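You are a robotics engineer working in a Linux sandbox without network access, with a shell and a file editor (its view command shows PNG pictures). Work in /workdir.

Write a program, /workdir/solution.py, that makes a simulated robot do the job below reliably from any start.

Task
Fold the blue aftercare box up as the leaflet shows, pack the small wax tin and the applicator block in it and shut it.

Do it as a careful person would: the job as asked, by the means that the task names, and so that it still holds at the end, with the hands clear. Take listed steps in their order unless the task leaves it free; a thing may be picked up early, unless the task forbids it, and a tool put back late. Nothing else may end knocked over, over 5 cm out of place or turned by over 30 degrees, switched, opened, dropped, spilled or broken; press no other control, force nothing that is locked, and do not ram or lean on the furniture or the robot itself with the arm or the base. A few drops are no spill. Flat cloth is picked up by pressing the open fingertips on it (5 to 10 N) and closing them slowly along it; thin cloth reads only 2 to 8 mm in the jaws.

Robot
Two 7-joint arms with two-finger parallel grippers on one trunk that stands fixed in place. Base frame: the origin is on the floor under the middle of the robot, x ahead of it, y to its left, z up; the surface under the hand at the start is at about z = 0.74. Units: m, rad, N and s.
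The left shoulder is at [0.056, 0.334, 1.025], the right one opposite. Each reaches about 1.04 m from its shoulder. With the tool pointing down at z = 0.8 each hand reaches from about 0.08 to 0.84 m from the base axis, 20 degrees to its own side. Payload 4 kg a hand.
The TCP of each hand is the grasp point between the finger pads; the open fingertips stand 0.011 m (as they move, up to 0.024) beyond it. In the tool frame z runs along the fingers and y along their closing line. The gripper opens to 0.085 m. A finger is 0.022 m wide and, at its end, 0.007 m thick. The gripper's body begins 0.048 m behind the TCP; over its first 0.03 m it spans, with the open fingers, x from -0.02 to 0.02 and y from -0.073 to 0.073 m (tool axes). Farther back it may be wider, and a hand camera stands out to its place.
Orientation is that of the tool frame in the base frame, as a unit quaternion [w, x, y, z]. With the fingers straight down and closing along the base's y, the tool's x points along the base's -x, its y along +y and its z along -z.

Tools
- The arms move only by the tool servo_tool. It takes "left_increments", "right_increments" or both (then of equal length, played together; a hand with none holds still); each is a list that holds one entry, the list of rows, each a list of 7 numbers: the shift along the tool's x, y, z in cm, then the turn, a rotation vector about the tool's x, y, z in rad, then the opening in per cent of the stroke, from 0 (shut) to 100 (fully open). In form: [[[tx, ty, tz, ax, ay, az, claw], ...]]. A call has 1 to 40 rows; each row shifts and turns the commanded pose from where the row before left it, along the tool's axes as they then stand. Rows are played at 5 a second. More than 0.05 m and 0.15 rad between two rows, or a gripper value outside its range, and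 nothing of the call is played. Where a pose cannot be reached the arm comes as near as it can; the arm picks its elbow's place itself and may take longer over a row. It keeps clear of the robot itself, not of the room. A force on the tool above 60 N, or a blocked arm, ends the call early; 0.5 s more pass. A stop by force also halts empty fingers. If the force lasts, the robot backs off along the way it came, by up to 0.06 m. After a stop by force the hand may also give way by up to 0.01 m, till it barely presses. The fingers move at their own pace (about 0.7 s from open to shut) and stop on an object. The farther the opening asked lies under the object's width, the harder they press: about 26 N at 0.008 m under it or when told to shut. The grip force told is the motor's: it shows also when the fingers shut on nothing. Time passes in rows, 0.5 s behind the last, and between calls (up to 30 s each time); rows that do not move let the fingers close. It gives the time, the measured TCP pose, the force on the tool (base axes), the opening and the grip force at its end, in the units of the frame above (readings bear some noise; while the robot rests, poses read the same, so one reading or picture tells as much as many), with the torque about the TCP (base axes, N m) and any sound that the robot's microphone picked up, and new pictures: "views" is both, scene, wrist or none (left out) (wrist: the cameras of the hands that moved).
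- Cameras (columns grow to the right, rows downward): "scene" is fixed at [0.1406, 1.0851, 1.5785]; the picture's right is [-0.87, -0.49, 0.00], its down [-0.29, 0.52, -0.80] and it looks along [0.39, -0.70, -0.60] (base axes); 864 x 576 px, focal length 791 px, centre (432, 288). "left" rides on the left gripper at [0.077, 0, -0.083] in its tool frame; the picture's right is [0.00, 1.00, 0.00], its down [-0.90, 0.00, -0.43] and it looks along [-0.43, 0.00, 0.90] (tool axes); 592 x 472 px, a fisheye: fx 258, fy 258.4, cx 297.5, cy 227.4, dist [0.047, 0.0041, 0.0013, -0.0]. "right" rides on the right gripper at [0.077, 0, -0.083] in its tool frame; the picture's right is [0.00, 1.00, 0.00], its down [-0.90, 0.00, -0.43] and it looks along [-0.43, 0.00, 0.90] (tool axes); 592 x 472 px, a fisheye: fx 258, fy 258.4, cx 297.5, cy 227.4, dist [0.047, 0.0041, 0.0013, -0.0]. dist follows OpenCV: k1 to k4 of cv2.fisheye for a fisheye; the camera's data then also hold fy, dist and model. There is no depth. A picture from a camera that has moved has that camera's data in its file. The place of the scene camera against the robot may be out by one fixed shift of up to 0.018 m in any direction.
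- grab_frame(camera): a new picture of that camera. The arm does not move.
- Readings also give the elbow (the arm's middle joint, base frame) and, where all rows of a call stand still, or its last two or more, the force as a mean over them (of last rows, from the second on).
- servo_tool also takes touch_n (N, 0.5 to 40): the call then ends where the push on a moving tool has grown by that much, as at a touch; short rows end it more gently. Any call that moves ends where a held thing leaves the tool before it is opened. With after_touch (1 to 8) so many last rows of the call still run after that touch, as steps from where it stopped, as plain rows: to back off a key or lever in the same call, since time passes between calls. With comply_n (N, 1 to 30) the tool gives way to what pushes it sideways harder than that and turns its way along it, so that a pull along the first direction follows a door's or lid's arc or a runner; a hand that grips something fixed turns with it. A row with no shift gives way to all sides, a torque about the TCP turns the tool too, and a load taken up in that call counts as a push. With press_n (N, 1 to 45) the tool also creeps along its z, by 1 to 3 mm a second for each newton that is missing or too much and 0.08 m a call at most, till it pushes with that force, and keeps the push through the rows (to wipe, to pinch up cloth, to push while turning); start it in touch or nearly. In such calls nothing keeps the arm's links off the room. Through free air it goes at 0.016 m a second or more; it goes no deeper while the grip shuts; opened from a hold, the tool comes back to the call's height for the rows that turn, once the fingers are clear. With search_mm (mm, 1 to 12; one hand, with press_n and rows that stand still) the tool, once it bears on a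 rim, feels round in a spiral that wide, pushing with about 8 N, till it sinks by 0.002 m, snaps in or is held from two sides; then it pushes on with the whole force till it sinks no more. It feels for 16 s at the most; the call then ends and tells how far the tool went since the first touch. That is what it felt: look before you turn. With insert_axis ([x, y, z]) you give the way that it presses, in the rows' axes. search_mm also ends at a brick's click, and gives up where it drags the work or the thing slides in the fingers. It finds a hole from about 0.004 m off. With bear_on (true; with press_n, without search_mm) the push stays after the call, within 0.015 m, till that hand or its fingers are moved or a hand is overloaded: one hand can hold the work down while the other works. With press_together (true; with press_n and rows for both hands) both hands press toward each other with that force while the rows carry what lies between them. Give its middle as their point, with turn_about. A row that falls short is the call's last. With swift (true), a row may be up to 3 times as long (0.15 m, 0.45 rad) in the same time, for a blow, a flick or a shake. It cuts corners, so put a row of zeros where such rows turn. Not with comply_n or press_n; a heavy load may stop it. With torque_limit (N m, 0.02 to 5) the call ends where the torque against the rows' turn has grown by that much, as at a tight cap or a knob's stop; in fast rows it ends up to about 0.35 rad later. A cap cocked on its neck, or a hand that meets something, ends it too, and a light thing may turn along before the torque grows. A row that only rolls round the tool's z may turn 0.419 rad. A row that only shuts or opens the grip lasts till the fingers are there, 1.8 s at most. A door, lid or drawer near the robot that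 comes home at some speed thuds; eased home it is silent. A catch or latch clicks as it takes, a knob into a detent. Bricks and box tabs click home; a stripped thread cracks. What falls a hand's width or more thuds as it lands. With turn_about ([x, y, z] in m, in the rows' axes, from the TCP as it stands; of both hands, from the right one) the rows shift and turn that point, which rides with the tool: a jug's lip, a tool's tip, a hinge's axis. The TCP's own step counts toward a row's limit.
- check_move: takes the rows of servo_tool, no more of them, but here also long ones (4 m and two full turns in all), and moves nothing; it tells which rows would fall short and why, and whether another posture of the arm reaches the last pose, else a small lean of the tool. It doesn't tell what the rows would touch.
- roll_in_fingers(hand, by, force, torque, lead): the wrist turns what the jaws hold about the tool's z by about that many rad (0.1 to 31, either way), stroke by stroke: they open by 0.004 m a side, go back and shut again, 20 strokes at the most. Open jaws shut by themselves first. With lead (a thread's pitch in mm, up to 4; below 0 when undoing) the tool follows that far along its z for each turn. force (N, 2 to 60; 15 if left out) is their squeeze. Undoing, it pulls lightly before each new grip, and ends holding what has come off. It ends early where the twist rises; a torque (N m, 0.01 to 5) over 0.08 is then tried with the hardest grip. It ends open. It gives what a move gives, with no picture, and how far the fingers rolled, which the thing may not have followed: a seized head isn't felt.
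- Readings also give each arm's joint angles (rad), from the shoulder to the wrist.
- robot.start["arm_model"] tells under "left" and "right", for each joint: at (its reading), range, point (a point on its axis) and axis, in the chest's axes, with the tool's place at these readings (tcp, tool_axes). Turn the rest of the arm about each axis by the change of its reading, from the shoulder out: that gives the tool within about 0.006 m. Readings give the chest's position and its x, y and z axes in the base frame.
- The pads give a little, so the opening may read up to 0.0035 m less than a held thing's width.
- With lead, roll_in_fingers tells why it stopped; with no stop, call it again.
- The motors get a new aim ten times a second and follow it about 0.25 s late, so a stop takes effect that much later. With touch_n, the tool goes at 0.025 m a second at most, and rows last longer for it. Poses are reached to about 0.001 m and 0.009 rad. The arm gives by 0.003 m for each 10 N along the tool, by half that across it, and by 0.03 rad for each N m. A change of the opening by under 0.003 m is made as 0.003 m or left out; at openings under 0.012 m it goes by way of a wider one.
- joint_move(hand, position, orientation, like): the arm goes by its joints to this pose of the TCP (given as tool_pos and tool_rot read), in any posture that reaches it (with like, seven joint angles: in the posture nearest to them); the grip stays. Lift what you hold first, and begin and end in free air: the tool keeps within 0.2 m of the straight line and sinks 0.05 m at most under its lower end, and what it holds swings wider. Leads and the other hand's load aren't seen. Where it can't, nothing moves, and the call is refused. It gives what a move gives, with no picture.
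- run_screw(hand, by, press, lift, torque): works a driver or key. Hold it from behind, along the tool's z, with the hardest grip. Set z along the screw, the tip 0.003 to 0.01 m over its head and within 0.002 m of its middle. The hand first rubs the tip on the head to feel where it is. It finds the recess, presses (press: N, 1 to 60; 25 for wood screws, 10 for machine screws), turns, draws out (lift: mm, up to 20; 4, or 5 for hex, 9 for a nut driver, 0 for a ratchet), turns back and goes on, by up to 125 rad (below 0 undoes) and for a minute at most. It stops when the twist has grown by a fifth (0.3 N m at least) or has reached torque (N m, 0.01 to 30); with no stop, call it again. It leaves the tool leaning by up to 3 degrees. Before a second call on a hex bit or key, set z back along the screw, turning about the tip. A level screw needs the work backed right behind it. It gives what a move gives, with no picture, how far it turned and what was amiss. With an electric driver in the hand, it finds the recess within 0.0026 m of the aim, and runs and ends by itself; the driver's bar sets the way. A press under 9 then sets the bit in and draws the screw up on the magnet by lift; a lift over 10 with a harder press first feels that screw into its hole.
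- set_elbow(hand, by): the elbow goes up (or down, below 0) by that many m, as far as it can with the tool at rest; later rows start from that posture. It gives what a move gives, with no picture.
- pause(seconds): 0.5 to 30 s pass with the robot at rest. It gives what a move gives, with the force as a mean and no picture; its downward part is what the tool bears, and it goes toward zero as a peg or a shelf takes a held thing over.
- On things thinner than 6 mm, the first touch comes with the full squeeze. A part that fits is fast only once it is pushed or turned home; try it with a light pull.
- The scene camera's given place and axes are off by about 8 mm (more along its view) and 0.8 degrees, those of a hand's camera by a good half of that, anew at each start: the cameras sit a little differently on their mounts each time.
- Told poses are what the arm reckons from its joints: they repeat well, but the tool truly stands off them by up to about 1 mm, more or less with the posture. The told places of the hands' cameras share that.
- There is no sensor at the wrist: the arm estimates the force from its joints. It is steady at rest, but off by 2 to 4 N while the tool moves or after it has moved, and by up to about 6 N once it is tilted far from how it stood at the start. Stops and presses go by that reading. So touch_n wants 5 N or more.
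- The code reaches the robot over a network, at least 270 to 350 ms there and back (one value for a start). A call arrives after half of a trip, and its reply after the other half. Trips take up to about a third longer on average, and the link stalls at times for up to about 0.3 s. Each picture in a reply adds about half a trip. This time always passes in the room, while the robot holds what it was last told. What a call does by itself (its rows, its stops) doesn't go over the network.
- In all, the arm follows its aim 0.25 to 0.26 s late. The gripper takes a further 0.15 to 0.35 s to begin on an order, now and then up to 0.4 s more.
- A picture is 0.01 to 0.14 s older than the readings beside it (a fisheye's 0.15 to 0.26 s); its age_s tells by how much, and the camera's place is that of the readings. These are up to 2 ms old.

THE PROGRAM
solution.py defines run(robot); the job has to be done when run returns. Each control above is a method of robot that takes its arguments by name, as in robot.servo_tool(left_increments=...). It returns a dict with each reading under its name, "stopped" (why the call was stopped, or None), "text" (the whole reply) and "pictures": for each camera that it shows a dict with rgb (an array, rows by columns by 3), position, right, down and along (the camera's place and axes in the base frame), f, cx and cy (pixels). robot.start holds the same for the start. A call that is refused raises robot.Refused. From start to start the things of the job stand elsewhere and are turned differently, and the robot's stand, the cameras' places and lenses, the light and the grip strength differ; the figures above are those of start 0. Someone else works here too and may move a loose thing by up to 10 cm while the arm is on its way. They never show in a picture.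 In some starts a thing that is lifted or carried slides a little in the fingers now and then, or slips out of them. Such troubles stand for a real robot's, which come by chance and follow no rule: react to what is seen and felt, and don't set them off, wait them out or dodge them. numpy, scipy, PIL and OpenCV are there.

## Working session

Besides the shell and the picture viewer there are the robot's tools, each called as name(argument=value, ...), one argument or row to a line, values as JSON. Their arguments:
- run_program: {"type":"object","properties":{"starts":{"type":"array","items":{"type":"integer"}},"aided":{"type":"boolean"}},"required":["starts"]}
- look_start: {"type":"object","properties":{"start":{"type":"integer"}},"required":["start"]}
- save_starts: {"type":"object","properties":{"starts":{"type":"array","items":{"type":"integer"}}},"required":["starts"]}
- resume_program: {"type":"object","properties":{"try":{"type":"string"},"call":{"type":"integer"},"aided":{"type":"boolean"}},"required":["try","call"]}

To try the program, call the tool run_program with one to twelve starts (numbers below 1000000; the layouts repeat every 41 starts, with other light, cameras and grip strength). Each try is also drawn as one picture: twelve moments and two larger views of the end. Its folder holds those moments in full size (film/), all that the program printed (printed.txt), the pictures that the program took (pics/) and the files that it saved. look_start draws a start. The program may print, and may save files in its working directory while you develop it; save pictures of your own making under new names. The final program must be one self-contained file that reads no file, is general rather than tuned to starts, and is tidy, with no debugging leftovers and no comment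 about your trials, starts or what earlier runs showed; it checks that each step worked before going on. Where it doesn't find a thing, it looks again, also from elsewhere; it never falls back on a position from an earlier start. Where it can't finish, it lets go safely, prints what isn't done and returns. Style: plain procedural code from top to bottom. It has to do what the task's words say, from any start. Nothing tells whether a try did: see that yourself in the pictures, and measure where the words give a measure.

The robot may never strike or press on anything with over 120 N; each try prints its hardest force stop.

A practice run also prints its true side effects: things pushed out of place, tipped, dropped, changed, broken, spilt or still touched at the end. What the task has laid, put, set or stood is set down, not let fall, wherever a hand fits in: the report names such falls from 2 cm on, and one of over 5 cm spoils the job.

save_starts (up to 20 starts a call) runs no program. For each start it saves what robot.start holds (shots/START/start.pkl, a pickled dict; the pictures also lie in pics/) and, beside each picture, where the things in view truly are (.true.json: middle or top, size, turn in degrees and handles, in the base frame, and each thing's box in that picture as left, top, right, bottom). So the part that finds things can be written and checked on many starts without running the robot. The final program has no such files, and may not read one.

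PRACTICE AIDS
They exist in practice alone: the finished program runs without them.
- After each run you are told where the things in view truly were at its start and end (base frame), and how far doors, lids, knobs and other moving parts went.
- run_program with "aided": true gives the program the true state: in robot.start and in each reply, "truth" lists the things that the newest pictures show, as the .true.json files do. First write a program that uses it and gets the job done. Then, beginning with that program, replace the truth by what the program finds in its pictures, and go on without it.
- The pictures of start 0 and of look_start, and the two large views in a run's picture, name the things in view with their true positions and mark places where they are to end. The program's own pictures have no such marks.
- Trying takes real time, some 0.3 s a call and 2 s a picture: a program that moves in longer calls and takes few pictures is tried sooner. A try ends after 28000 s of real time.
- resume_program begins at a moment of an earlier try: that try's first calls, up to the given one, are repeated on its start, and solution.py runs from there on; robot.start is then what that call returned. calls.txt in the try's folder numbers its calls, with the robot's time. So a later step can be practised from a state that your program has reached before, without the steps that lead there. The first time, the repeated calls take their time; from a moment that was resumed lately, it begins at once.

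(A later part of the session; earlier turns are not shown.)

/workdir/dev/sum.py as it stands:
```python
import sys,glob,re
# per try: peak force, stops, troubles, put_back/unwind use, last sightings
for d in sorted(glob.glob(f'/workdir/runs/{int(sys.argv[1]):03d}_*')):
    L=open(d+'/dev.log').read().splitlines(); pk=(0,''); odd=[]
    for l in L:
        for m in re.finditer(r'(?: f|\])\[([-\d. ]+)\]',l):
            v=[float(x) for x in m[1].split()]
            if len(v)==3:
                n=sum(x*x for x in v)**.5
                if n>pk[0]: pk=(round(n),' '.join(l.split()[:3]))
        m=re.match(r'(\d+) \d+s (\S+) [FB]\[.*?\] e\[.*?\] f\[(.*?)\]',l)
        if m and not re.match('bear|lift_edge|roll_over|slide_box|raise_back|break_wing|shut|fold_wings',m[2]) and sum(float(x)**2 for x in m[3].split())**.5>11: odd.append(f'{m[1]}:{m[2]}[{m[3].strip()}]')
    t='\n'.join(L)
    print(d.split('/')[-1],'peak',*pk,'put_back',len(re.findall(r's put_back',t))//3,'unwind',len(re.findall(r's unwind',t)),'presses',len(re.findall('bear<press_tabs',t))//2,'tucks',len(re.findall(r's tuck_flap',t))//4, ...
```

run_program(
  starts=[626,673,727,776,794,843,861,907,961,1011],
  aided=true,
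)

```text
start 626: the program ran to its end; ended at 1015 s after 275 calls; force stops 0; side effects: none; picture: runs/102_start626/film.png
truly, at the start (base frame, m): blue aftercare box middle [0.435, 0.533, 0.741], turned 70.0 degrees; small wax tin middle [0.53, 0.323, 0.749], turned -23.0 degrees; blue aftercare box inside top [0.433, 0.534, 0.743], turned 70.0 degrees; applicator block middle [0.749, 0.566, 0.749], turned 104.0 degrees; blue aftercare box back wall middle [0.334, 0.57, 0.741], turned to -0.0 degrees (shut 90.0, open 0.0); blue aftercare box left side middle [0.399, 0.437, 0.741], turned to -0.0 degrees (shut 90.0, open 0.0); blue aftercare box right side middle [0.47, 0.629, 0.741], turned to -0.0 degrees (shut 90.0, open 0.0); blue aftercare box front wall middle [0.535, 0.496, 0.741], turned to -0.0 degrees (shut 90.0, open 0.0); blue aftercare box left back ear middle [0.299, 0.475, 0.741], turned to 0.0 degrees (shut 90.0, open 0.0); blue aftercare box right back ear middle [0.37, 0.666, 0.741], turned to 0.0 degrees (shut 90.0, open 0.0); blue aftercare box wall top middle [0.563, 0.486, 0.741], turned to -0.0 degrees (shut 90.0, open 0.0); blue aftercare box left front ear middle [0.5, 0.4, 0.741], turned to -0.0 degrees (shut 90.0, open 0.0); blue aftercare box right front ear middle [0.571, 0.592, 0.741], turned to -0.0 degrees (shut 90.0, open 0.0); blue aftercare box inner wall middle [0.589, 0.476, 0.741], turned to 0.0 degrees (shut 90.0, open 0.0); blue aftercare box lid middle [0.238, 0.606, 0.741], turned to 0.0 degrees (shut 90.0, open 0.0); blue aftercare box left lid wing middle [0.204, 0.521, 0.741], turned to 0.0 degrees (shut 90.0, open 0.0)
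truly, at the end (base frame, m): blue aftercare box inside top [0.522, 0.215, 0.743], turned 1.0 degrees; blue aftercare box wall top middle [0.523, 0.134, 0.793], turned to 87.4 degrees (shut 90.0, open 0.0); blue aftercare box lid flap middle [0.523, 0.143, 0.771], turned to 87.0 degrees (shut 90.0, open 0.0); blue aftercare box front wall middle [0.523, 0.131, 0.767], turned to 89.4 degrees (shut 90.0, open 0.0); blue aftercare box inner wall middle [0.523, 0.138, 0.768], turned to 91.8 degrees (shut 90.0, open 0.0); blue aftercare box lid middle [0.522, 0.22, 0.792], turned to 92.7 degrees (shut 90.0, open 0.0); blue aftercare box left lid wing middle [0.452, 0.216, 0.772], turned to 95.7 degrees (shut 90.0, open 0.0); blue aftercare box right lid wing middle [0.594, 0.218, 0.772], turned to 91.3 degrees (shut 90.0, open 0.0); blue aftercare box right side middle [0.599, 0.214, 0.767], turned to 89.3 degrees (shut 90.0, open 0.0); blue aftercare box left side middle [0.445, 0.212, 0.767], turned to 89.3 degrees (shut 90.0, open 0.0); blue aftercare box back wall middle [0.521, 0.296, 0.767], turned to 87.5 degrees (shut 90.0, open 0.0)
truly, parts that move: blue aftercare box back wall turns from 90 (shut) to 0 (open) degrees: -0 at the start, -1.7 to 90.6 on the way, 87.5 at the end; blue aftercare box left side turns from 90 (shut) to 0 (open) degrees: -0 at the start, -0 to 147.8 on the way, 89.3 at the end; blue aftercare box right side turns from 90 (shut) to 0 (open) degrees: -0 at the start, -0 to 146.7 on the way, 89.3 at the end; blue aftercare box front wall turns from 90 (shut) to 0 (open) degrees: -0 at the start, -0.1 to 90.6 on the way, 89.4 at the end; blue aftercare box left back ear turns from 90 (shut) to 0 (open) degrees: 0 at the start, -31.6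 to 157.4 on the way, 89.4 at the end; blue aftercare box right back ear turns from 90 (shut) to 0 (open) degrees: 0 at the start, -27.9 to 157.9 on the way, 89.5 at the end; blue aftercare box wall top turns from 90 (shut) to 0 (open) degrees: -0 at the start, -2.8 to 87.7 on the way, 87.4 at the end; blue aftercare box left front ear turns from 90 (shut) to 0 (open) degrees: -0 at the start, -31.7 to 159 on the way, 89.6 at the end
Trying to raise the front wall: the end panel did not come up
Trying to raise the front wall: the end panel did not come up
Trying to pack the block: the block is no longer where it was
The box is folded, packed and shut.

start 673: the program ran to its end; ended at 800 s after 205 calls; force stops 0; side effects: none; picture: runs/102_start673/film.png
truly, at the start (base frame, m): blue aftercare box middle [0.619, 0.323, 0.741], turned 161.0 degrees; small wax tin middle [0.5, -0.127, 0.749], turned -17.0 degrees; blue aftercare box inside top [0.618, 0.322, 0.743], turned 161.0 degrees; applicator block middle [0.633, -0.135, 0.749], turned -20.0 degrees; blue aftercare box right side middle [0.522, 0.357, 0.741], turned to -0.0 degrees (shut 90.0, open 0.0); blue aftercare box right back ear middle [0.487, 0.256, 0.741], turned to 0.0 degrees (shut 90.0, open 0.0); blue aftercare box back wall middle [0.583, 0.222, 0.741], turned to -0.0 degrees (shut 90.0, open 0.0); blue aftercare box right front ear middle [0.558, 0.458, 0.741], turned to -0.0 degrees (shut 90.0, open 0.0); blue aftercare box right lid wing middle [0.462, 0.153, 0.741], turned to 0.0 degrees (shut 90.0, open 0.0); blue aftercare box front wall middle [0.654, 0.424, 0.741], turned to -0.0 degrees (shut 90.0, open 0.0); blue aftercare box lid middle [0.549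, 0.126, 0.741], turned to 0.0 degrees (shut 90.0, open 0.0); blue aftercare box lid flap middle [0.517, 0.034, 0.741], turned to 0.0 degrees (shut 90.0, open 0.0); blue aftercare box left side middle [0.715, 0.289, 0.741], turned to -0.0 degrees (shut 90.0, open 0.0); blue aftercare box wall top middle [0.664, 0.452, 0.741], turned to -0.0 degrees (shut 90.0, open 0.0); blue aftercare box left back ear middle [0.68, 0.189, 0.741], turned to 0.0 degrees (shut 90.0, open 0.0); blue aftercare box inner wall middle [0.673, 0.479, 0.741], turned to 0.0 degrees (shut 90.0, open 0.0)
truly, at the end (base frame, m): blue aftercare box inside top [0.477, 0.205, 0.743], turned 166.0 degrees; blue aftercare box wall top middle [0.497, 0.283, 0.793], turned to 85.1 degrees (shut 90.0, open 0.0); blue aftercare box front wall middle [0.497, 0.286, 0.767], turned to 89.5 degrees (shut 90.0, open 0.0); blue aftercare box inner wall middle [0.496, 0.279, 0.768], turned to 94.1 degrees (shut 90.0, open 0.0); blue aftercare box lid flap middle [0.495, 0.275, 0.769], turned to 86.3 degrees (shut 90.0, open 0.0); blue aftercare box lid middle [0.476, 0.2, 0.791], turned to 93.4 degrees (shut 90.0, open 0.0); blue aftercare box right lid wing middle [0.409, 0.219, 0.771], turned to 96.1 degrees (shut 90.0, open 0.0); blue aftercare box left lid wing middle [0.545, 0.186, 0.771], turned to 95.4 degrees (shut 90.0, open 0.0); blue aftercare box right side middle [0.403, 0.225, 0.767], turned to 89.4 degrees (shut 90.0, open 0.0); blue aftercare box left side middle [0.552, 0.188, 0.767], turned to 89.4 degrees (shut 90.0, open 0.0); blue aftercare box back wall middle [0.458, 0.126, 0.767], turned to 87.6 degrees (shut 90.0, open 0.0)
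truly, parts that move: blue aftercare box right side turns from 90 (shut) to 0 (open) degrees: -0 at the start, -0 to 144.9 on the way, 89.4 at the end; blue aftercare box right back ear turns from 90 (shut) to 0 (open) degrees: 0 at the start, -23.9 to 157.5 on the way, 89.6 at the end; blue aftercare box back wall turns from 90 (shut) to 0 (open) degrees: -0 at the start, -0.5 to 90.6 on the way, 87.6 at the end; blue aftercare box right front ear turns from 90 (shut) to 0 (open) degrees: -0 at the start, -24 to 158.8 on the way, 89.6 at the end; blue aftercare box right lid wing turns from 90 (shut) to 0 (open) degrees: 0 at the start, 0 to 162.4 on the way, 96.1 at the end; blue aftercare box front wall turns from 90 (shut) to 0 (open) degrees: -0 at the start, -0 to 91 on the way, 89.5 at the end; blue aftercare box lid turns from 90 (shut) to 0 (open) degrees: 0 at the start, 0 to 93.4 on the way, 93.4 at the end; blue aftercare box lid flap turns from 90 (shut) to 0 (open) degrees: 0 at the start, -1.3 to 98.6 on the way, 86.3 at the end
The box is folded, packed and shut.

start 727: the program ran to its end; ended at 860 s after 228 calls; force stops 0; side effects: none; picture: runs/102_start727/film.png
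truly, at the start (base frame, m): blue aftercare box middle [0.679, 0.335, 0.741], turned -178.0 degrees; small wax tin middle [0.72, -0.085, 0.749], turned -62.0 degrees; blue aftercare box inside top [0.679, 0.333, 0.743], turned -178.0 degrees; applicator block middle [0.561, -0.094, 0.749], turned 8.0 degrees; blue aftercare box right back ear middle [0.582, 0.224, 0.741], turned to 0.0 degrees (shut 90.0, open 0.0); blue aftercare box right side middle [0.577, 0.331, 0.741], turned to -0.0 degrees (shut 90.0, open 0.0); blue aftercare box right front ear middle [0.573, 0.438, 0.741], turned to -0.0 degrees (shut 90.0, open 0.0); blue aftercare box right lid wing middle [0.596, 0.119, 0.741], turned to 0.0 degrees (shut 90.0, open 0.0); blue aftercare box back wall middle [0.683, 0.228, 0.741], turned to -0.0 degrees (shut 90.0, open 0.0); blue aftercare box lid middle [0.688, 0.126, 0.741], turned to 0.0 degrees (shut 90.0, open 0.0); blue aftercare box front wall middle [0.675, 0.442, 0.741], turned to -0.0 degrees (shut 90.0, open 0.0); blue aftercare box lid flap middle [0.692, 0.029, 0.741], turned to 0.0 degrees (shut 90.0, open 0.0); blue aftercare box wall top middle [0.674, 0.471, 0.741], turned to -0.0 degrees (shut 90.0, open 0.0)
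truly, at the end (base frame, m): blue aftercare box inside top [0.514, 0.042, 0.743], turned 172.0 degrees; blue aftercare box wall top middle [0.525, 0.122, 0.793], turned to 84.9 degrees (shut 90.0, open 0.0); blue aftercare box lid flap middle [0.524, 0.113, 0.77], turned to 86.7 degrees (shut 90.0, open 0.0); blue aftercare box front wall middle [0.526, 0.125, 0.767], turned to 89.5 degrees (shut 90.0, open 0.0); blue aftercare box inner wall middle [0.525, 0.118, 0.768], turned to 94.2 degrees (shut 90.0, open 0.0); blue aftercare box lid middle [0.514, 0.037, 0.792], turned to 93.0 degrees (shut 90.0, open 0.0); blue aftercare box right lid wing middle [0.446, 0.049, 0.772], turned to 98.9 degrees (shut 90.0, open 0.0); blue aftercare box left lid wing middle [0.583, 0.03, 0.772], turned to 96.7 degrees (shut 90.0, open 0.0); blue aftercare box right side middle [0.438, 0.054, 0.767], turned to 89.4 degrees (shut 90.0, open 0.0); blue aftercare box left side middle [0.591, 0.033, 0.767], turned to 89.4 degrees (shut 90.0, open 0.0); blue aftercare box back wall middle [0.503, -0.038, 0.767], turned to 87.6 degrees (shut 90.0, open 0.0); leaflet middle [0.937, 0.315, 0.873], turned -75.0 degrees
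truly, parts that move: blue aftercare box right back ear turns from 90 (shut) to 0 (open) degrees: 0 at the start, -26.1 to 157.5 on the way, 89.5 at the end; blue aftercare box right side turns from 90 (shut) to 0 (open) degrees: -0 at the start, -0 to 145.7 on the way, 89.4 at the end; blue aftercare box right front ear turns from 90 (shut) to 0 (open) degrees: -0 at the start, -26.1 to 159 on the way, 89.6 at the end; blue aftercare box right lid wing turns from 90 (shut) to 0 (open) degrees: 0 at the start, 0 to 166.7 on the way, 98.9 at the end; blue aftercare box back wall turns from 90 (shut) to 0 (open) degrees: -0 at the start, -0.4 to 90.6 on the way, 87.6 at the end; blue aftercare box lid turns from 90 (shut) to 0 (open) degrees: 0 at the start, -2 to 93 on the way, 93 at the end; blue aftercare box front wall turns from 90 (shut) to 0 (open) degrees: -0 at the start, -0 to 91.3 on the way, 89.5 at the end; blue aftercare box lid flap turns from 90 (shut) to 0 (open) degrees: 0 at the start, -1.4 to 105.2 on the way, 86.7 at the end
Trying to set the blank out: the block is no longer where it was
The box is folded, packed and shut.

start 776: the program ran to its end; ended at 874 s after 230 calls; force stops 0; side effects: none; picture: runs/102_start776/film.png
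truly, at the start (base frame, m): blue aftercare box middle [0.509, 0.204, 0.741], turned 168.0 degrees; small wax tin middle [0.624, -0.206, 0.749], turned -96.0 degrees; blue aftercare box inside top [0.508, 0.202, 0.743], turned 168.0 degrees; applicator block middle [0.707, -0.09, 0.749], turned -70.0 degrees; blue aftercare box front wall middle [0.531, 0.309, 0.741], turned to -0.0 degrees (shut 90.0, open 0.0); blue aftercare box right side middle [0.409, 0.224, 0.741], turned to -0.0 degrees (shut 90.0, open 0.0); blue aftercare box right front ear middle [0.431, 0.33, 0.741], turned to -0.0 degrees (shut 90.0, open 0.0); blue aftercare box wall top middle [0.536, 0.337, 0.741], turned to -0.0 degrees (shut 90.0, open 0.0); blue aftercare box inner wall middle [0.542, 0.365, 0.741], turned to 0.0 degrees (shut 90.0, open 0.0); blue aftercare box left side middle [0.609, 0.183, 0.741], turned to -0.0 degrees (shut 90.0, open 0.0); blue aftercare box left front ear middle [0.63, 0.288, 0.741], turned to -0.0 degrees (shut 90.0, open 0.0); blue aftercare box back wall middle [0.487, 0.099, 0.741], turned to -0.0 degrees (shut 90.0, open 0.0); blue aftercare box right back ear middle [0.387, 0.12, 0.741], turned to 0.0 degrees (shut 90.0, open 0.0); blue aftercare box left back ear middle [0.587, 0.079, 0.741], turned to 0.0 degrees (shut 90.0, open 0.0); blue aftercare box lid middle [0.466, -0.001, 0.741], turned to -0.0 degrees (shut 90.0, open 0.0); blue aftercare box right lid wing middle [0.376, 0.014, 0.741], turned to 0.0 degrees (shut 90.0, open 0.0)
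truly, at the end (base frame, m): blue aftercare box inside top [0.489, 0.071, 0.743], turned 178.0 degrees; blue aftercare box wall top middle [0.492, 0.151, 0.793], turned to 84.3 degrees (shut 90.0, open 0.0); blue aftercare box front wall middle [0.492, 0.155, 0.767], turned to 89.5 degrees (shut 90.0, open 0.0); blue aftercare box lid flap middle [0.492, 0.143, 0.77], turned to 86.6 degrees (shut 90.0, open 0.0); blue aftercare box inner wall middle [0.492, 0.147, 0.768], turned to 94.8 degrees (shut 90.0, open 0.0); blue aftercare box lid middle [0.489, 0.066, 0.791], turned to 93.1 degrees (shut 90.0, open 0.0); blue aftercare box right lid wing middle [0.42, 0.071, 0.772], turned to 98.1 degrees (shut 90.0, open 0.0); blue aftercare box right side middle [0.412, 0.076, 0.767], turned to 89.4 degrees (shut 90.0, open 0.0); blue aftercare box left side middle [0.566, 0.07, 0.767], turned to 89.4 degrees (shut 90.0, open 0.0); blue aftercare box back wall middle [0.486, -0.01, 0.767], turned to 87.6 degrees (shut 90.0, open 0.0); leaflet middle [0.859, 0.22, 0.873], turned -72.0 degrees
truly, parts that move: blue aftercare box front wall turns from 90 (shut) to 0 (open) degrees: -0 at the start, -0 to 91 on the way, 89.5 at the end; blue aftercare box right side turns from 90 (shut) to 0 (open) degrees: -0 at the start, -0 to 144.9 on the way, 89.4 at the end; blue aftercare box right front ear turns from 90 (shut) to 0 (open) degrees: -0 at the start, -23.8 to 158.8 on the way, 89.6 at the end; blue aftercare box wall top turns from 90 (shut) to 0 (open) degrees: -0 at the start, -2.8 to 86 on the way, 84.3 at the end; blue aftercare box inner wall turns from 90 (shut) to 0 (open) degrees: 0 at the start, -6.2 to 123 on the way, 94.8 at the end; blue aftercare box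 left side turns from 90 (shut) to 0 (open) degrees: -0 at the start, -0 to 146.7 on the way, 89.4 at the end; blue aftercare box left front ear turns from 90 (shut) to 0 (open) degrees: -0 at the start, -27.9 to 159.2 on the way, 89.6 at the end; blue aftercare box back wall turns from 90 (shut) to 0 (open) degrees: -0 at the start, -0.3 to 90.5 on the way, 87.6 at the end
Trying to fold the wings: a wing does not stay folded
The box is folded, packed and shut.

start 794: the program ran to its end; ended at 803 s after 208 calls; force stops 0; side effects: none; picture: runs/102_start794/film.png
truly, at the start (base frame, m): blue aftercare box middle [0.57, 0.059, 0.741], turned 40.0 degrees; small wax tin middle [0.646, -0.2, 0.749], turned 47.0 degrees; blue aftercare box inside top [0.569, 0.06, 0.743], turned 40.0 degrees; applicator block middle [0.472, -0.144, 0.749], turned 159.0 degrees; blue aftercare box left front ear middle [0.562, -0.089, 0.741], turned to -0.0 degrees (shut 90.0, open 0.0); blue aftercare box left back ear middle [0.423, 0.074, 0.741], turned to 0.0 degrees (shut 90.0, open 0.0); blue aftercare box back wall middle [0.5, 0.141, 0.741], turned to -0.0 degrees (shut 90.0, open 0.0); blue aftercare box left lid wing middle [0.362, 0.162, 0.741], turned to 0.0 degrees (shut 90.0, open 0.0); blue aftercare box lid middle [0.434, 0.219, 0.741], turned to -0.0 degrees (shut 90.0, open 0.0); blue aftercare box left side middle [0.492, -0.007, 0.741], turned to -0.0 degrees (shut 90.0, open 0.0); blue aftercare box inner wall middle [0.677, -0.066, 0.741], turned to -0.0 degrees (shut 90.0, open 0.0); blue aftercare box right back ear middle [0.578, 0.207, 0.741], turned to 0.0 degrees (shut 90.0, open 0.0); blue aftercare box wall top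 middle [0.658, -0.044, 0.741], turned to -0.0 degrees (shut 90.0, open 0.0); blue aftercare box right lid wing middle [0.502, 0.28, 0.741], turned to 0.0 degrees (shut 90.0, open 0.0); blue aftercare box front wall middle [0.639, -0.022, 0.741], turned to -0.0 degrees (shut 90.0, open 0.0); blue aftercare box right side middle [0.648, 0.125, 0.741], turned to -0.0 degrees (shut 90.0, open 0.0)
truly, at the end (base frame, m): blue aftercare box inside top [0.501, 0.011, 0.743], turned 3.0 degrees; blue aftercare box wall top middle [0.505, -0.069, 0.793], turned to 87.5 degrees (shut 90.0, open 0.0); blue aftercare box front wall middle [0.505, -0.072, 0.767], turned to 89.4 degrees (shut 90.0, open 0.0); blue aftercare box inner wall middle [0.505, -0.065, 0.768], turned to 91.6 degrees (shut 90.0, open 0.0); blue aftercare box lid flap middle [0.505, -0.061, 0.767], turned to 85.7 degrees (shut 90.0, open 0.0); blue aftercare box lid middle [0.501, 0.016, 0.79], turned to 94.1 degrees (shut 90.0, open 0.0); blue aftercare box right side middle [0.578, 0.013, 0.767], turned to 89.6 degrees (shut 90.0, open 0.0); blue aftercare box left side middle [0.425, 0.006, 0.767], turned to 89.6 degrees (shut 90.0, open 0.0); blue aftercare box back wall middle [0.497, 0.092, 0.767], turned to 87.6 degrees (shut 90.0, open 0.0)
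truly, parts that move: blue aftercare box left front ear turns from 90 (shut) to 0 (open) degrees: -0 at the start, -27.9 to 158.7 on the way, 89.6 at the end; blue aftercare box left back ear turns from 90 (shut) to 0 (open) degrees: 0 at the start, -27.9 to 157.9 on the way, 89.5 at the end; blue aftercare box back wall turns from 90 (shut) to 0 (open) degrees: -0 at the start, -0.7 to 90.6 on the way, 87.6 at the end; blue aftercare box left lid wing turns from 90 (shut) to 0 (open) degrees: 0 at the start, 0 to 161.1 on the way, 95.3 at the end; blue aftercare box lid turns from 90 (shut) to 0 (open) degrees: -0 at the start, -0.1 to 94.1 on the way, 94.1 at the end; blue aftercare box left side turns from 90 (shut) to 0 (open) degrees: -0 at the start, -0 to 146.9 on the way, 89.6 at the end; blue aftercare box inner wall turns from 90 (shut) to 0 (open) degrees: -0 at the start, -7.2 to 121.5 on the way, 91.6 at the end; blue aftercare box right back ear turns from 90 (shut) to 0 (open) degrees: 0 at the start, -26.8 to 157 on the way, 89.5 at the end
The box is folded, packed and shut.

start 843: the program ran to its end; ended at 749 s after 191 calls; force stops 0; side effects: none; picture: runs/102_start843/film.png
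truly, at the start (base frame, m): blue aftercare box middle [0.561, 0.135, 0.741], turned -11.0 degrees; small wax tin middle [0.501, -0.137, 0.749], turned -166.0 degrees; blue aftercare box inside top [0.562, 0.137, 0.743], turned -11.0 degrees; applicator block middle [0.749, -0.053, 0.749], turned 140.0 degrees; blue aftercare box inner wall middle [0.53, -0.026, 0.741], turned to 0.0 degrees (shut 90.0, open 0.0); blue aftercare box left back ear middle [0.481, 0.26, 0.741], turned to 0.0 degrees (shut 90.0, open 0.0); blue aftercare box left side middle [0.461, 0.155, 0.741], turned to -0.0 degrees (shut 90.0, open 0.0); blue aftercare box back wall middle [0.582, 0.241, 0.741], turned to -0.0 degrees (shut 90.0, open 0.0); blue aftercare box wall top middle [0.535, 0.002, 0.741], turned to -0.0 degrees (shut 90.0, open 0.0); blue aftercare box front wall middle [0.541, 0.03, 0.741], turned to -0.0 degrees (shut 90.0, open 0.0); blue aftercare box left lid wing middle [0.512, 0.362, 0.741], turned to 0.0 degrees (shut 90.0, open 0.0); blue aftercare box right front ear middle [0.641, 0.011, 0.741], turned to -0.0 degrees (shut 90.0, open 0.0); blue aftercare box lid middle [0.601, 0.341, 0.741], turned to 0.0 degrees (shut 90.0, open 0.0); blue aftercare box left front ear middle [0.441, 0.049, 0.741], turned to -0.0 degrees (shut 90.0, open 0.0); blue aftercare box right back ear middle [0.682, 0.221, 0.741], turned to 0.0 degrees (shut 90.0, open 0.0); blue aftercare box right side middle [0.662, 0.116, 0.741], turned to -0.0 degrees (shut 90.0, open 0.0)
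truly, at the end (base frame, m): blue aftercare box middle [0.527, 0.106, 0.741], turned 1.0 degrees; blue aftercare box inside top [0.527, 0.108, 0.743], turned 1.0 degrees; blue aftercare box wall top middle [0.528, 0.028, 0.793], turned to 89.1 degrees (shut 90.0, open 0.0); blue aftercare box front wall middle [0.528, 0.025, 0.767], turned to 89.4 degrees (shut 90.0, open 0.0); blue aftercare box lid flap middle [0.528, 0.036, 0.769], turned to 86.4 degrees (shut 90.0, open 0.0); blue aftercare box inner wall middle [0.528, 0.032, 0.767], turned to 90.1 degrees (shut 90.0, open 0.0); blue aftercare box lid middle [0.527, 0.114, 0.791], turned to 93.3 degrees (shut 90.0, open 0.0); blue aftercare box left lid wing middle [0.458, 0.109, 0.772], turned to 98.2 degrees (shut 90.0, open 0.0); blue aftercare box right lid wing middle [0.597, 0.112, 0.772], turned to 93.9 degrees (shut 90.0, open 0.0); blue aftercare box right side middle [0.604, 0.108, 0.767], turned to 89.4 degrees (shut 90.0, open 0.0); blue aftercare box left side middle [0.45, 0.105, 0.767], turned to 89.4 degrees (shut 90.0, open 0.0); blue aftercare box back wall middle [0.525, 0.189, 0.767], turned to 87.6 degrees (shut 90.0, open 0.0)
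truly, parts that move: blue aftercare box inner wall turns from 90 (shut) to 0 (open) degrees: 0 at the start, -6.3 to 123.4 on the way, 90.1 at the end; blue aftercare box left back ear turns from 90 (shut) to 0 (open) degrees: 0 at the start, -29.8 to 156.9 on the way, 89.4 at the end; blue aftercare box left side turns from 90 (shut) to 0 (open) degrees: -0 at the start, -0 to 147.4 on the way, 89.4 at the end; blue aftercare box back wall turns from 90 (shut) to 0 (open) degrees: -0 at the start, -0.6 to 90.6 on the way, 87.6 at the end; blue aftercare box wall top turns from 90 (shut) to 0 (open) degrees: -0 at the start, -2.6 to 90 on the way, 89.1 at the end; blue aftercare box front wall turns from 90 (shut) to 0 (open) degrees: -0 at the start, -0 to 91.1 on the way, 89.4 at the end; blue aftercare box left lid wing turns from 90 (shut) to 0 (open) degrees: 0 at the start, 0 to 165.6 on the way, 98.2 at the end; blue aftercare box right front ear turns from 90 (shut) to 0 (open) degrees: -0 at the start, -25.6 to 160 on the way, 89.6 at the end
The box is folded, packed and shut.

start 861: the program ran to its end; ended at 803 s after 210 calls; force stops 0; side effects: none; picture: runs/102_start861/film.png
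truly, at the start (base frame, m): blue aftercare box middle [0.656, 0.206, 0.741], turned 15.0 degrees; small wax tin middle [0.472, 0.011, 0.749], turned -15.0 degrees; blue aftercare box inside top [0.655, 0.208, 0.743], turned 15.0 degrees; applicator block middle [0.608, -0.152, 0.749], turned -107.0 degrees; blue aftercare box left front ear middle [0.586, 0.075, 0.741], turned to -0.0 degrees (shut 90.0, open 0.0); blue aftercare box left lid wing middle [0.511, 0.387, 0.741], turned to 0.0 degrees (shut 90.0, open 0.0); blue aftercare box inner wall middle [0.7, 0.047, 0.741], turned to 0.0 degrees (shut 90.0, open 0.0); blue aftercare box wall top middle [0.692, 0.075, 0.741], turned to -0.0 degrees (shut 90.0, open 0.0); blue aftercare box left back ear middle [0.529, 0.282, 0.741], turned to 0.0 degrees (shut 90.0, open 0.0); blue aftercare box lid middle [0.6, 0.408, 0.741], turned to 0.0 degrees (shut 90.0, open 0.0); blue aftercare box front wall middle [0.684, 0.103, 0.741], turned to -0.0 degrees (shut 90.0, open 0.0); blue aftercare box back wall middle [0.627, 0.31, 0.741], turned to -0.0 degrees (shut 90.0, open 0.0); blue aftercare box lid flap middle [0.575, 0.502, 0.741], turned to 0.0 degrees (shut 90.0, open 0.0); blue aftercare box left side middle [0.557, 0.179, 0.741], turned to -0.0 degrees (shut 90.0, open 0.0); blue aftercare box right lid wing middle [0.688, 0.435, 0.741], turned to 0.0 degrees (shut 90.0, open 0.0); blue aftercare box right back ear middle [0.726, 0.336, 0.741], turned to 0.0 degrees (shut 90.0, open 0.0)
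truly, at the end (base frame, m): blue aftercare box inside top [0.54, 0.092, 0.743], turned 0.0 degrees; blue aftercare box wall top middle [0.54, 0.011, 0.793], turned to 88.5 degrees (shut 90.0, open 0.0); blue aftercare box front wall middle [0.54, 0.008, 0.767], turned to 89.4 degrees (shut 90.0, open 0.0); blue aftercare box lid flap middle [0.54, 0.02, 0.769], turned to 86.5 degrees (shut 90.0, open 0.0); blue aftercare box inner wall middle [0.54, 0.015, 0.767], turned to 90.7 degrees (shut 90.0, open 0.0); blue aftercare box lid middle [0.54, 0.097, 0.791], turned to 93.3 degrees (shut 90.0, open 0.0); blue aftercare box left lid wing middle [0.47, 0.094, 0.772], turned to 97.1 degrees (shut 90.0, open 0.0); blue aftercare box right lid wing middle [0.61, 0.094, 0.772], turned to 96.2 degrees (shut 90.0, open 0.0); blue aftercare box left side middle [0.463, 0.09, 0.767], turned to 89.7 degrees (shut 90.0, open 0.0); blue aftercare box right side middle [0.617, 0.09, 0.767], turned to 89.4 degrees (shut 90.0, open 0.0); blue aftercare box back wall middle [0.54, 0.173, 0.767], turned to 87.6 degrees (shut 90.0, open 0.0); leaflet middle [0.911, 0.223, 0.873], turned -86.0 degrees
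truly, parts that move: blue aftercare box left front ear turns from 90 (shut) to 0 (open) degrees: -0 at the start, -27.9 to 158 on the way, 89.6 at the end; blue aftercare box left lid wing turns from 90 (shut) to 0 (open) degrees: 0 at the start, 0 to 163.9 on the way, 97.1 at the end; blue aftercare box inner wall turns from 90 (shut) to 0 (open) degrees: 0 at the start, -6.8 to 121.9 on the way, 90.7 at the end; blue aftercare box wall top turns from 90 (shut) to 0 (open) degrees: -0 at the start, -2.7 to 89.4 on the way, 88.5 at the end; blue aftercare box left back ear turns from 90 (shut) to 0 (open) degrees: 0 at the start, -27.9 to 157.1 on the way, 89.5 at the end; blue aftercare box lid turns from 90 (shut) to 0 (open) degrees: 0 at the start, 0 to 93.3 on the way, 93.3 at the end; blue aftercare box front wall turns from 90 (shut) to 0 (open) degrees: -0 at the start, -0 to 91.2 on the way, 89.4 at the end; blue aftercare box back wall turns from 90 (shut) to 0 (open) degrees: -0 at the start, -0.8 to 90.6 on the way, 87.6 at the end
The box is folded, packed and shut.

start 907: the program ran to its end; ended at 747 s after 201 calls; force stops 0; side effects: none; picture: runs/102_start907/film.png
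truly, at the start (base frame, m): blue aftercare box middle [0.638, 0.134, 0.741], turned 24.0 degrees; small wax tin middle [0.591, -0.123, 0.749], turned 62.0 degrees; blue aftercare box inside top [0.637, 0.135, 0.743], turned 24.0 degrees; applicator block middle [0.748, -0.127, 0.749], turned 90.0 degrees; blue aftercare box left lid wing middle [0.469, 0.292, 0.741], turned to 0.0 degrees (shut 90.0, open 0.0); blue aftercare box left back ear middle [0.501, 0.191, 0.741], turned to 0.0 degrees (shut 90.0, open 0.0); blue aftercare box lid middle [0.554, 0.325, 0.741], turned to 0.0 degrees (shut 90.0, open 0.0); blue aftercare box back wall middle [0.595, 0.232, 0.741], turned to -0.0 degrees (shut 90.0, open 0.0); blue aftercare box lid flap middle [0.515, 0.415, 0.741], turned to 0.0 degrees (shut 90.0, open 0.0); blue aftercare box left side middle [0.544, 0.093, 0.741], turned to -0.0 degrees (shut 90.0, open 0.0); blue aftercare box right lid wing middle [0.637, 0.365, 0.741], turned to 0.0 degrees (shut 90.0, open 0.0); blue aftercare box right back ear middle [0.688, 0.272, 0.741], turned to 0.0 degrees (shut 90.0, open 0.0); blue aftercare box left front ear middle [0.587, -0.006, 0.741], turned to -0.0 degrees (shut 90.0, open 0.0); blue aftercare box right side middle [0.731, 0.174, 0.741], turned to -0.0 degrees (shut 90.0, open 0.0); blue aftercare box front wall middle [0.68, 0.035, 0.741], turned to -0.0 degrees (shut 90.0, open 0.0); blue aftercare box inner wall middle [0.703, -0.017, 0.741], turned to 0.0 degrees (shut 90.0, open 0.0)
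truly, at the end (base frame, m): blue aftercare box middle [0.542, 0.109, 0.741], turned 1.0 degrees; blue aftercare box inside top [0.542, 0.11, 0.743], turned 1.0 degrees; blue aftercare box wall top middle [0.543, 0.03, 0.793], turned to 88.0 degrees (shut 90.0, open 0.0); blue aftercare box front wall middle [0.544, 0.027, 0.767], turned to 89.4 degrees (shut 90.0, open 0.0); blue aftercare box inner wall middle [0.543, 0.034, 0.768], turned to 91.2 degrees (shut 90.0, open 0.0); blue aftercare box lid flap middle [0.543, 0.039, 0.768], turned to 86.1 degrees (shut 90.0, open 0.0); blue aftercare box lid middle [0.541, 0.116, 0.791], turned to 93.7 degrees (shut 90.0, open 0.0); blue aftercare box left lid wing middle [0.472, 0.111, 0.771], turned to 96.7 degrees (shut 90.0, open 0.0); blue aftercare box right lid wing middle [0.612, 0.115, 0.771], turned to 93.8 degrees (shut 90.0, open 0.0); blue aftercare box left side middle [0.465, 0.107, 0.767], turned to 89.5 degrees (shut 90.0, open 0.0); blue aftercare box right side middle [0.618, 0.111, 0.767], turned to 89.5 degrees (shut 90.0, open 0.0); blue aftercare box back wall middle [0.54, 0.191, 0.767], turned to 87.6 degrees (shut 90.0, open 0.0)
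truly, parts that move: blue aftercare box left lid wing turns from 90 (shut) to 0 (open) degrees: 0 at the start, 0 to 163.5 on the way, 96.7 at the end; blue aftercare box left back ear turns from 90 (shut) to 0 (open) degrees: 0 at the start, -27.9 to 158.4 on the way, 89.5 at the end; blue aftercare box lid turns from 90 (shut) to 0 (open) degrees: 0 at the start, 0 to 93.7 on the way, 93.7 at the end; blue aftercare box back wall turns from 90 (shut) to 0 (open) degrees: -0 at the start, -0.6 to 90.6 on the way, 87.6 at the end; blue aftercare box lid flap turns from 90 (shut) to 0 (open) degrees: 0 at the start, -1.8 to 97.2 on the way, 86.1 at the end; blue aftercare box left side turns from 90 (shut) to 0 (open) degrees: -0 at the start, -0 to 146.7 on the way, 89.5 at the end; blue aftercare box right lid wing turns from 90 (shut) to 0 (open) degrees: 0 at the start, 0 to 158.4 on the way, 93.8 at the end; blue aftercare box right back ear turns from 90 (shut) to 0 (open) degrees: 0 at the start, -27.9 to 156.2 on the way, 89.5 at the end
The box is folded, packed and shut.

start 961: the program ran to its end; ended at 809 s after 213 calls; force stops 0; side effects: none; picture: runs/102_start961/film.png
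truly, at the start (base frame, m): blue aftercare box middle [0.59, 0.049, 0.741], turned 14.0 degrees; small wax tin middle [0.635, -0.296, 0.749], turned 32.0 degrees; blue aftercare box inside top [0.59, 0.05, 0.743], turned 14.0 degrees; applicator block middle [0.835, -0.144, 0.749], turned 97.0 degrees; blue aftercare box back wall middle [0.565, 0.153, 0.741], turned to -0.0 degrees (shut 90.0, open 0.0); blue aftercare box lid middle [0.54, 0.252, 0.741], turned to 0.0 degrees (shut 90.0, open 0.0); blue aftercare box left lid wing middle [0.45, 0.233, 0.741], turned to 0.0 degrees (shut 90.0, open 0.0); blue aftercare box left back ear middle [0.466, 0.128, 0.741], turned to 0.0 degrees (shut 90.0, open 0.0); blue aftercare box right lid wing middle [0.628, 0.277, 0.741], turned to 0.0 degrees (shut 90.0, open 0.0); blue aftercare box lid flap middle [0.516, 0.346, 0.741], turned to 0.0 degrees (shut 90.0, open 0.0); blue aftercare box right back ear middle [0.664, 0.177, 0.741], turned to 0.0 degrees (shut 90.0, open 0.0); blue aftercare box left side middle [0.491, 0.024, 0.741], turned to -0.0 degrees (shut 90.0, open 0.0); blue aftercare box left front ear middle [0.517, -0.08, 0.741], turned to -0.0 degrees (shut 90.0, open 0.0); blue aftercare box right side middle [0.69, 0.073, 0.741], turned to -0.0 degrees (shut 90.0, open 0.0); blue aftercare box inner wall middle [0.63, -0.111, 0.741], turned to 0.0 degrees (shut 90.0, open 0.0); blue aftercare box wall top middle [0.623, -0.083, 0.741], turned to -0.0 degrees (shut 90.0, open 0.0)
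truly, at the end (base frame, m): blue aftercare box inside top [0.522, 0.036, 0.743], turned 1.0 degrees; blue aftercare box wall top middle [0.524, -0.044, 0.793], turned to 85.8 degrees (shut 90.0, open 0.0); blue aftercare box front wall middle [0.524, -0.048, 0.767], turned to 89.5 degrees (shut 90.0, open 0.0); blue aftercare box lid flap middle [0.524, -0.036, 0.77], turned to 86.6 degrees (shut 90.0, open 0.0); blue aftercare box inner wall middle [0.524, -0.04, 0.768], turned to 93.4 degrees (shut 90.0, open 0.0); blue aftercare box lid middle [0.522, 0.041, 0.792], turned to 93.1 degrees (shut 90.0, open 0.0); blue aftercare box right lid wing middle [0.592, 0.04, 0.772], turned to 95.3 degrees (shut 90.0, open 0.0); blue aftercare box left lid wing middle [0.453, 0.037, 0.772], turned to 97.7 degrees (shut 90.0, open 0.0); blue aftercare box right side middle [0.599, 0.036, 0.767], turned to 89.4 degrees (shut 90.0, open 0.0); blue aftercare box left side middle [0.445, 0.032, 0.767], turned to 89.4 degrees (shut 90.0, open 0.0); blue aftercare box back wall middle [0.52, 0.117, 0.767], turned to 87.6 degrees (shut 90.0, open 0.0)
truly, parts that move: blue aftercare box back wall turns from 90 (shut) to 0 (open) degrees: -0 at the start, -1.3 to 90.6 on the way, 87.6 at the end; blue aftercare box lid turns from 90 (shut) to 0 (open) degrees: 0 at the start, -0.4 to 93.1 on the way, 93.1 at the end; blue aftercare box left lid wing turns from 90 (shut) to 0 (open) degrees: 0 at the start, 0 to 165 on the way, 97.7 at the end; blue aftercare box left back ear turns from 90 (shut) to 0 (open) degrees: 0 at the start, -27.9 to 157.6 on the way, 89.5 at the end; blue aftercare box right lid wing turns from 90 (shut) to 0 (open) degrees: 0 at the start, 0 to 160.9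 on the way, 95.3 at the end; blue aftercare box lid flap turns from 90 (shut) to 0 (open) degrees: 0 at the start, -1.2 to 100.7 on the way, 86.6 at the end; blue aftercare box right back ear turns from 90 (shut) to 0 (open) degrees: 0 at the start, -25.6 to 156.9 on the way, 89.6 at the end; blue aftercare box left side turns from 90 (shut) to 0 (open) degrees: -0 at the start, -0 to 146.8 on the way, 89.4 at the end
The box is folded, packed and shut.

start 1011: the program ran to its end; ended at 781 s after 200 calls; force stops 0; side effects: none; picture: runs/102_start1011/film.png
truly, at the start (base frame, m): blue aftercare box middle [0.679, 0.252, 0.741], turned 20.0 degrees; small wax tin middle [0.676, -0.077, 0.749], turned 112.0 degrees; blue aftercare box inside top [0.679, 0.254, 0.743], turned 20.0 degrees; applicator block middle [0.769, -0.185, 0.749], turned -123.0 degrees; blue aftercare box left lid wing middle [0.52, 0.42, 0.741], turned to 0.0 degrees (shut 90.0, open 0.0); blue aftercare box lid flap middle [0.573, 0.54, 0.741], turned to 0.0 degrees (shut 90.0, open 0.0)
truly, at the end (base frame, m): blue aftercare box inside top [0.543, 0.141, 0.743], turned 0.0 degrees; blue aftercare box wall top middle [0.543, 0.061, 0.793], turned to 88.2 degrees (shut 90.0, open 0.0); blue aftercare box front wall middle [0.543, 0.058, 0.767], turned to 89.4 degrees (shut 90.0, open 0.0); blue aftercare box lid flap middle [0.543, 0.069, 0.769], turned to 86.5 degrees (shut 90.0, open 0.0); blue aftercare box inner wall middle [0.543, 0.065, 0.768], turned to 91.0 degrees (shut 90.0, open 0.0); blue aftercare box lid middle [0.543, 0.146, 0.791], turned to 93.2 degrees (shut 90.0, open 0.0); blue aftercare box right lid wing middle [0.613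, 0.143, 0.772], turned to 95.2 degrees (shut 90.0, open 0.0); blue aftercare box right side middle [0.62, 0.139, 0.767], turned to 89.4 degrees (shut 90.0, open 0.0); blue aftercare box left side middle [0.466, 0.14, 0.767], turned to 89.4 degrees (shut 90.0, open 0.0); blue aftercare box back wall middle [0.543, 0.222, 0.767], turned to 87.6 degrees (shut 90.0, open 0.0)
truly, parts that move: blue aftercare box left lid wing turns from 90 (shut) to 0 (open) degrees: 0 at the start, 0 to 164.7 on the way, 97.5 at the end; blue aftercare box lid flap turns from 90 (shut) to 0 (open) degrees: 0 at the start, -1.2 to 101.9 on the way, 86.5 at the end; blue aftercare box left back ear turns from 90 (shut) to 0 (open) degrees: 0 at the start, -31 to 158.1 on the way, 89.5 at the end; blue aftercare box left side turns from 90 (shut) to 0 (open) degrees: -0 at the start, -2.1 to 147.6 on the way, 89.4 at the end; blue aftercare box back wall turns from 90 (shut) to 0 (open) degrees: -0 at the start, -0.6 to 90.6 on the way, 87.6 at the end; blue aftercare box lid turns from 90 (shut) to 0 (open) degrees: 0 at the start, 0 to 93.2 on the way, 93.2 at the end; blue aftercare box left front ear turns from 90 (shut) to 0 (open) degrees: -0 at the start, -31 to 158.6 on the way, 89.6 at the end; blue aftercare box right back ear turns from 90 (shut) to 0 (open) degrees: 0 at the start, -27.9 to 156.1 on the way, 89.5 at the end
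The box is folded, packed and shut.
```

```bash
cd /workdir; python3 dev/sum.py 102 | cut -c1-260
```

```text
102_start1011 peak 42 98 388s bear<press_tabs put_back 0 unwind 2 presses 1 tucks 1 odd 41:bend_side<fold_sides[-9 2 14] 52:bend_side<fold_sides[3 1 16] 129:bend_wing<fold_wings[-13  0  3] 130:bend_wing<fold_wings[-10  4  3] 133:bend_wing<fold_wings[-10  4  4]
102_start626 peak 43 142 513s bear<press_tabs put_back 0 unwind 3 presses 1 tucks 1 odd 52:bend_side<fold_sides[-8 -1 14] 63:bend_side<fold_sides[-1 1 16]
102_start673 peak 40 53 172s lift_edge<lift_side put_back 0 unwind 3 presses 1 tucks 1 odd 41:bend_side<fold_sides[-9 5 10] 58:bend_side<fold_sides[3 4 11]
102_start727 peak 45 75 242s lift_edge<lift_side put_back 0 unwind 5 presses 1 tucks 1 odd 69:bend_side<fold_sides[-8 2 11] 80:bend_side<fold_sides[3 2 14]
102_start776 peak 39 36 141s lift_edge<lift_side put_back 1 unwind 2 presses 1 tucks 1 odd 30:bend_side<fold_sides[-4 4 11] 43:bend_side<fold_sides[3 3 13]
102_start794 peak 39 112 426s bear<press_tabs put_back 0 unwind 2 presses 1 tucks 1 odd 53:bend_side<fold_sides[-4 -0 16] 64:bend_side<fold_sides[6 3 12]
102_start843 peak 42 89 360s bear<press_tabs put_back 0 unwind 2 presses 1 tucks 1 odd 30:bend_side<fold_sides[-7 4 10] 41:bend_side<fold_sides[3 1 11]
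102_start861 peak 38 102 401s bear<press_tabs put_back 1 unwind 2 presses 1 tucks 1 odd 44:bend_side<fold_sides[-7 1 12] 55:bend_side<fold_sides[0 2 12]
102_start907 peak 39 99 367s bear<press_tabs put_back 0 unwind 2 presses 1 tucks 1 odd 40:bend_side<fold_sides[-6 2 11] 53:bend_side<fold_sides[3 0 14]
102_start961 peak 39 44 154s lift_edge<lift_side put_back 0 unwind 2 presses 1 tucks 1 odd 36:bend_side<fold_sides[-9 4 14] 49:bend_side<fold_sides[3 1 15] 85:raise_front[-2 -3 11]
```

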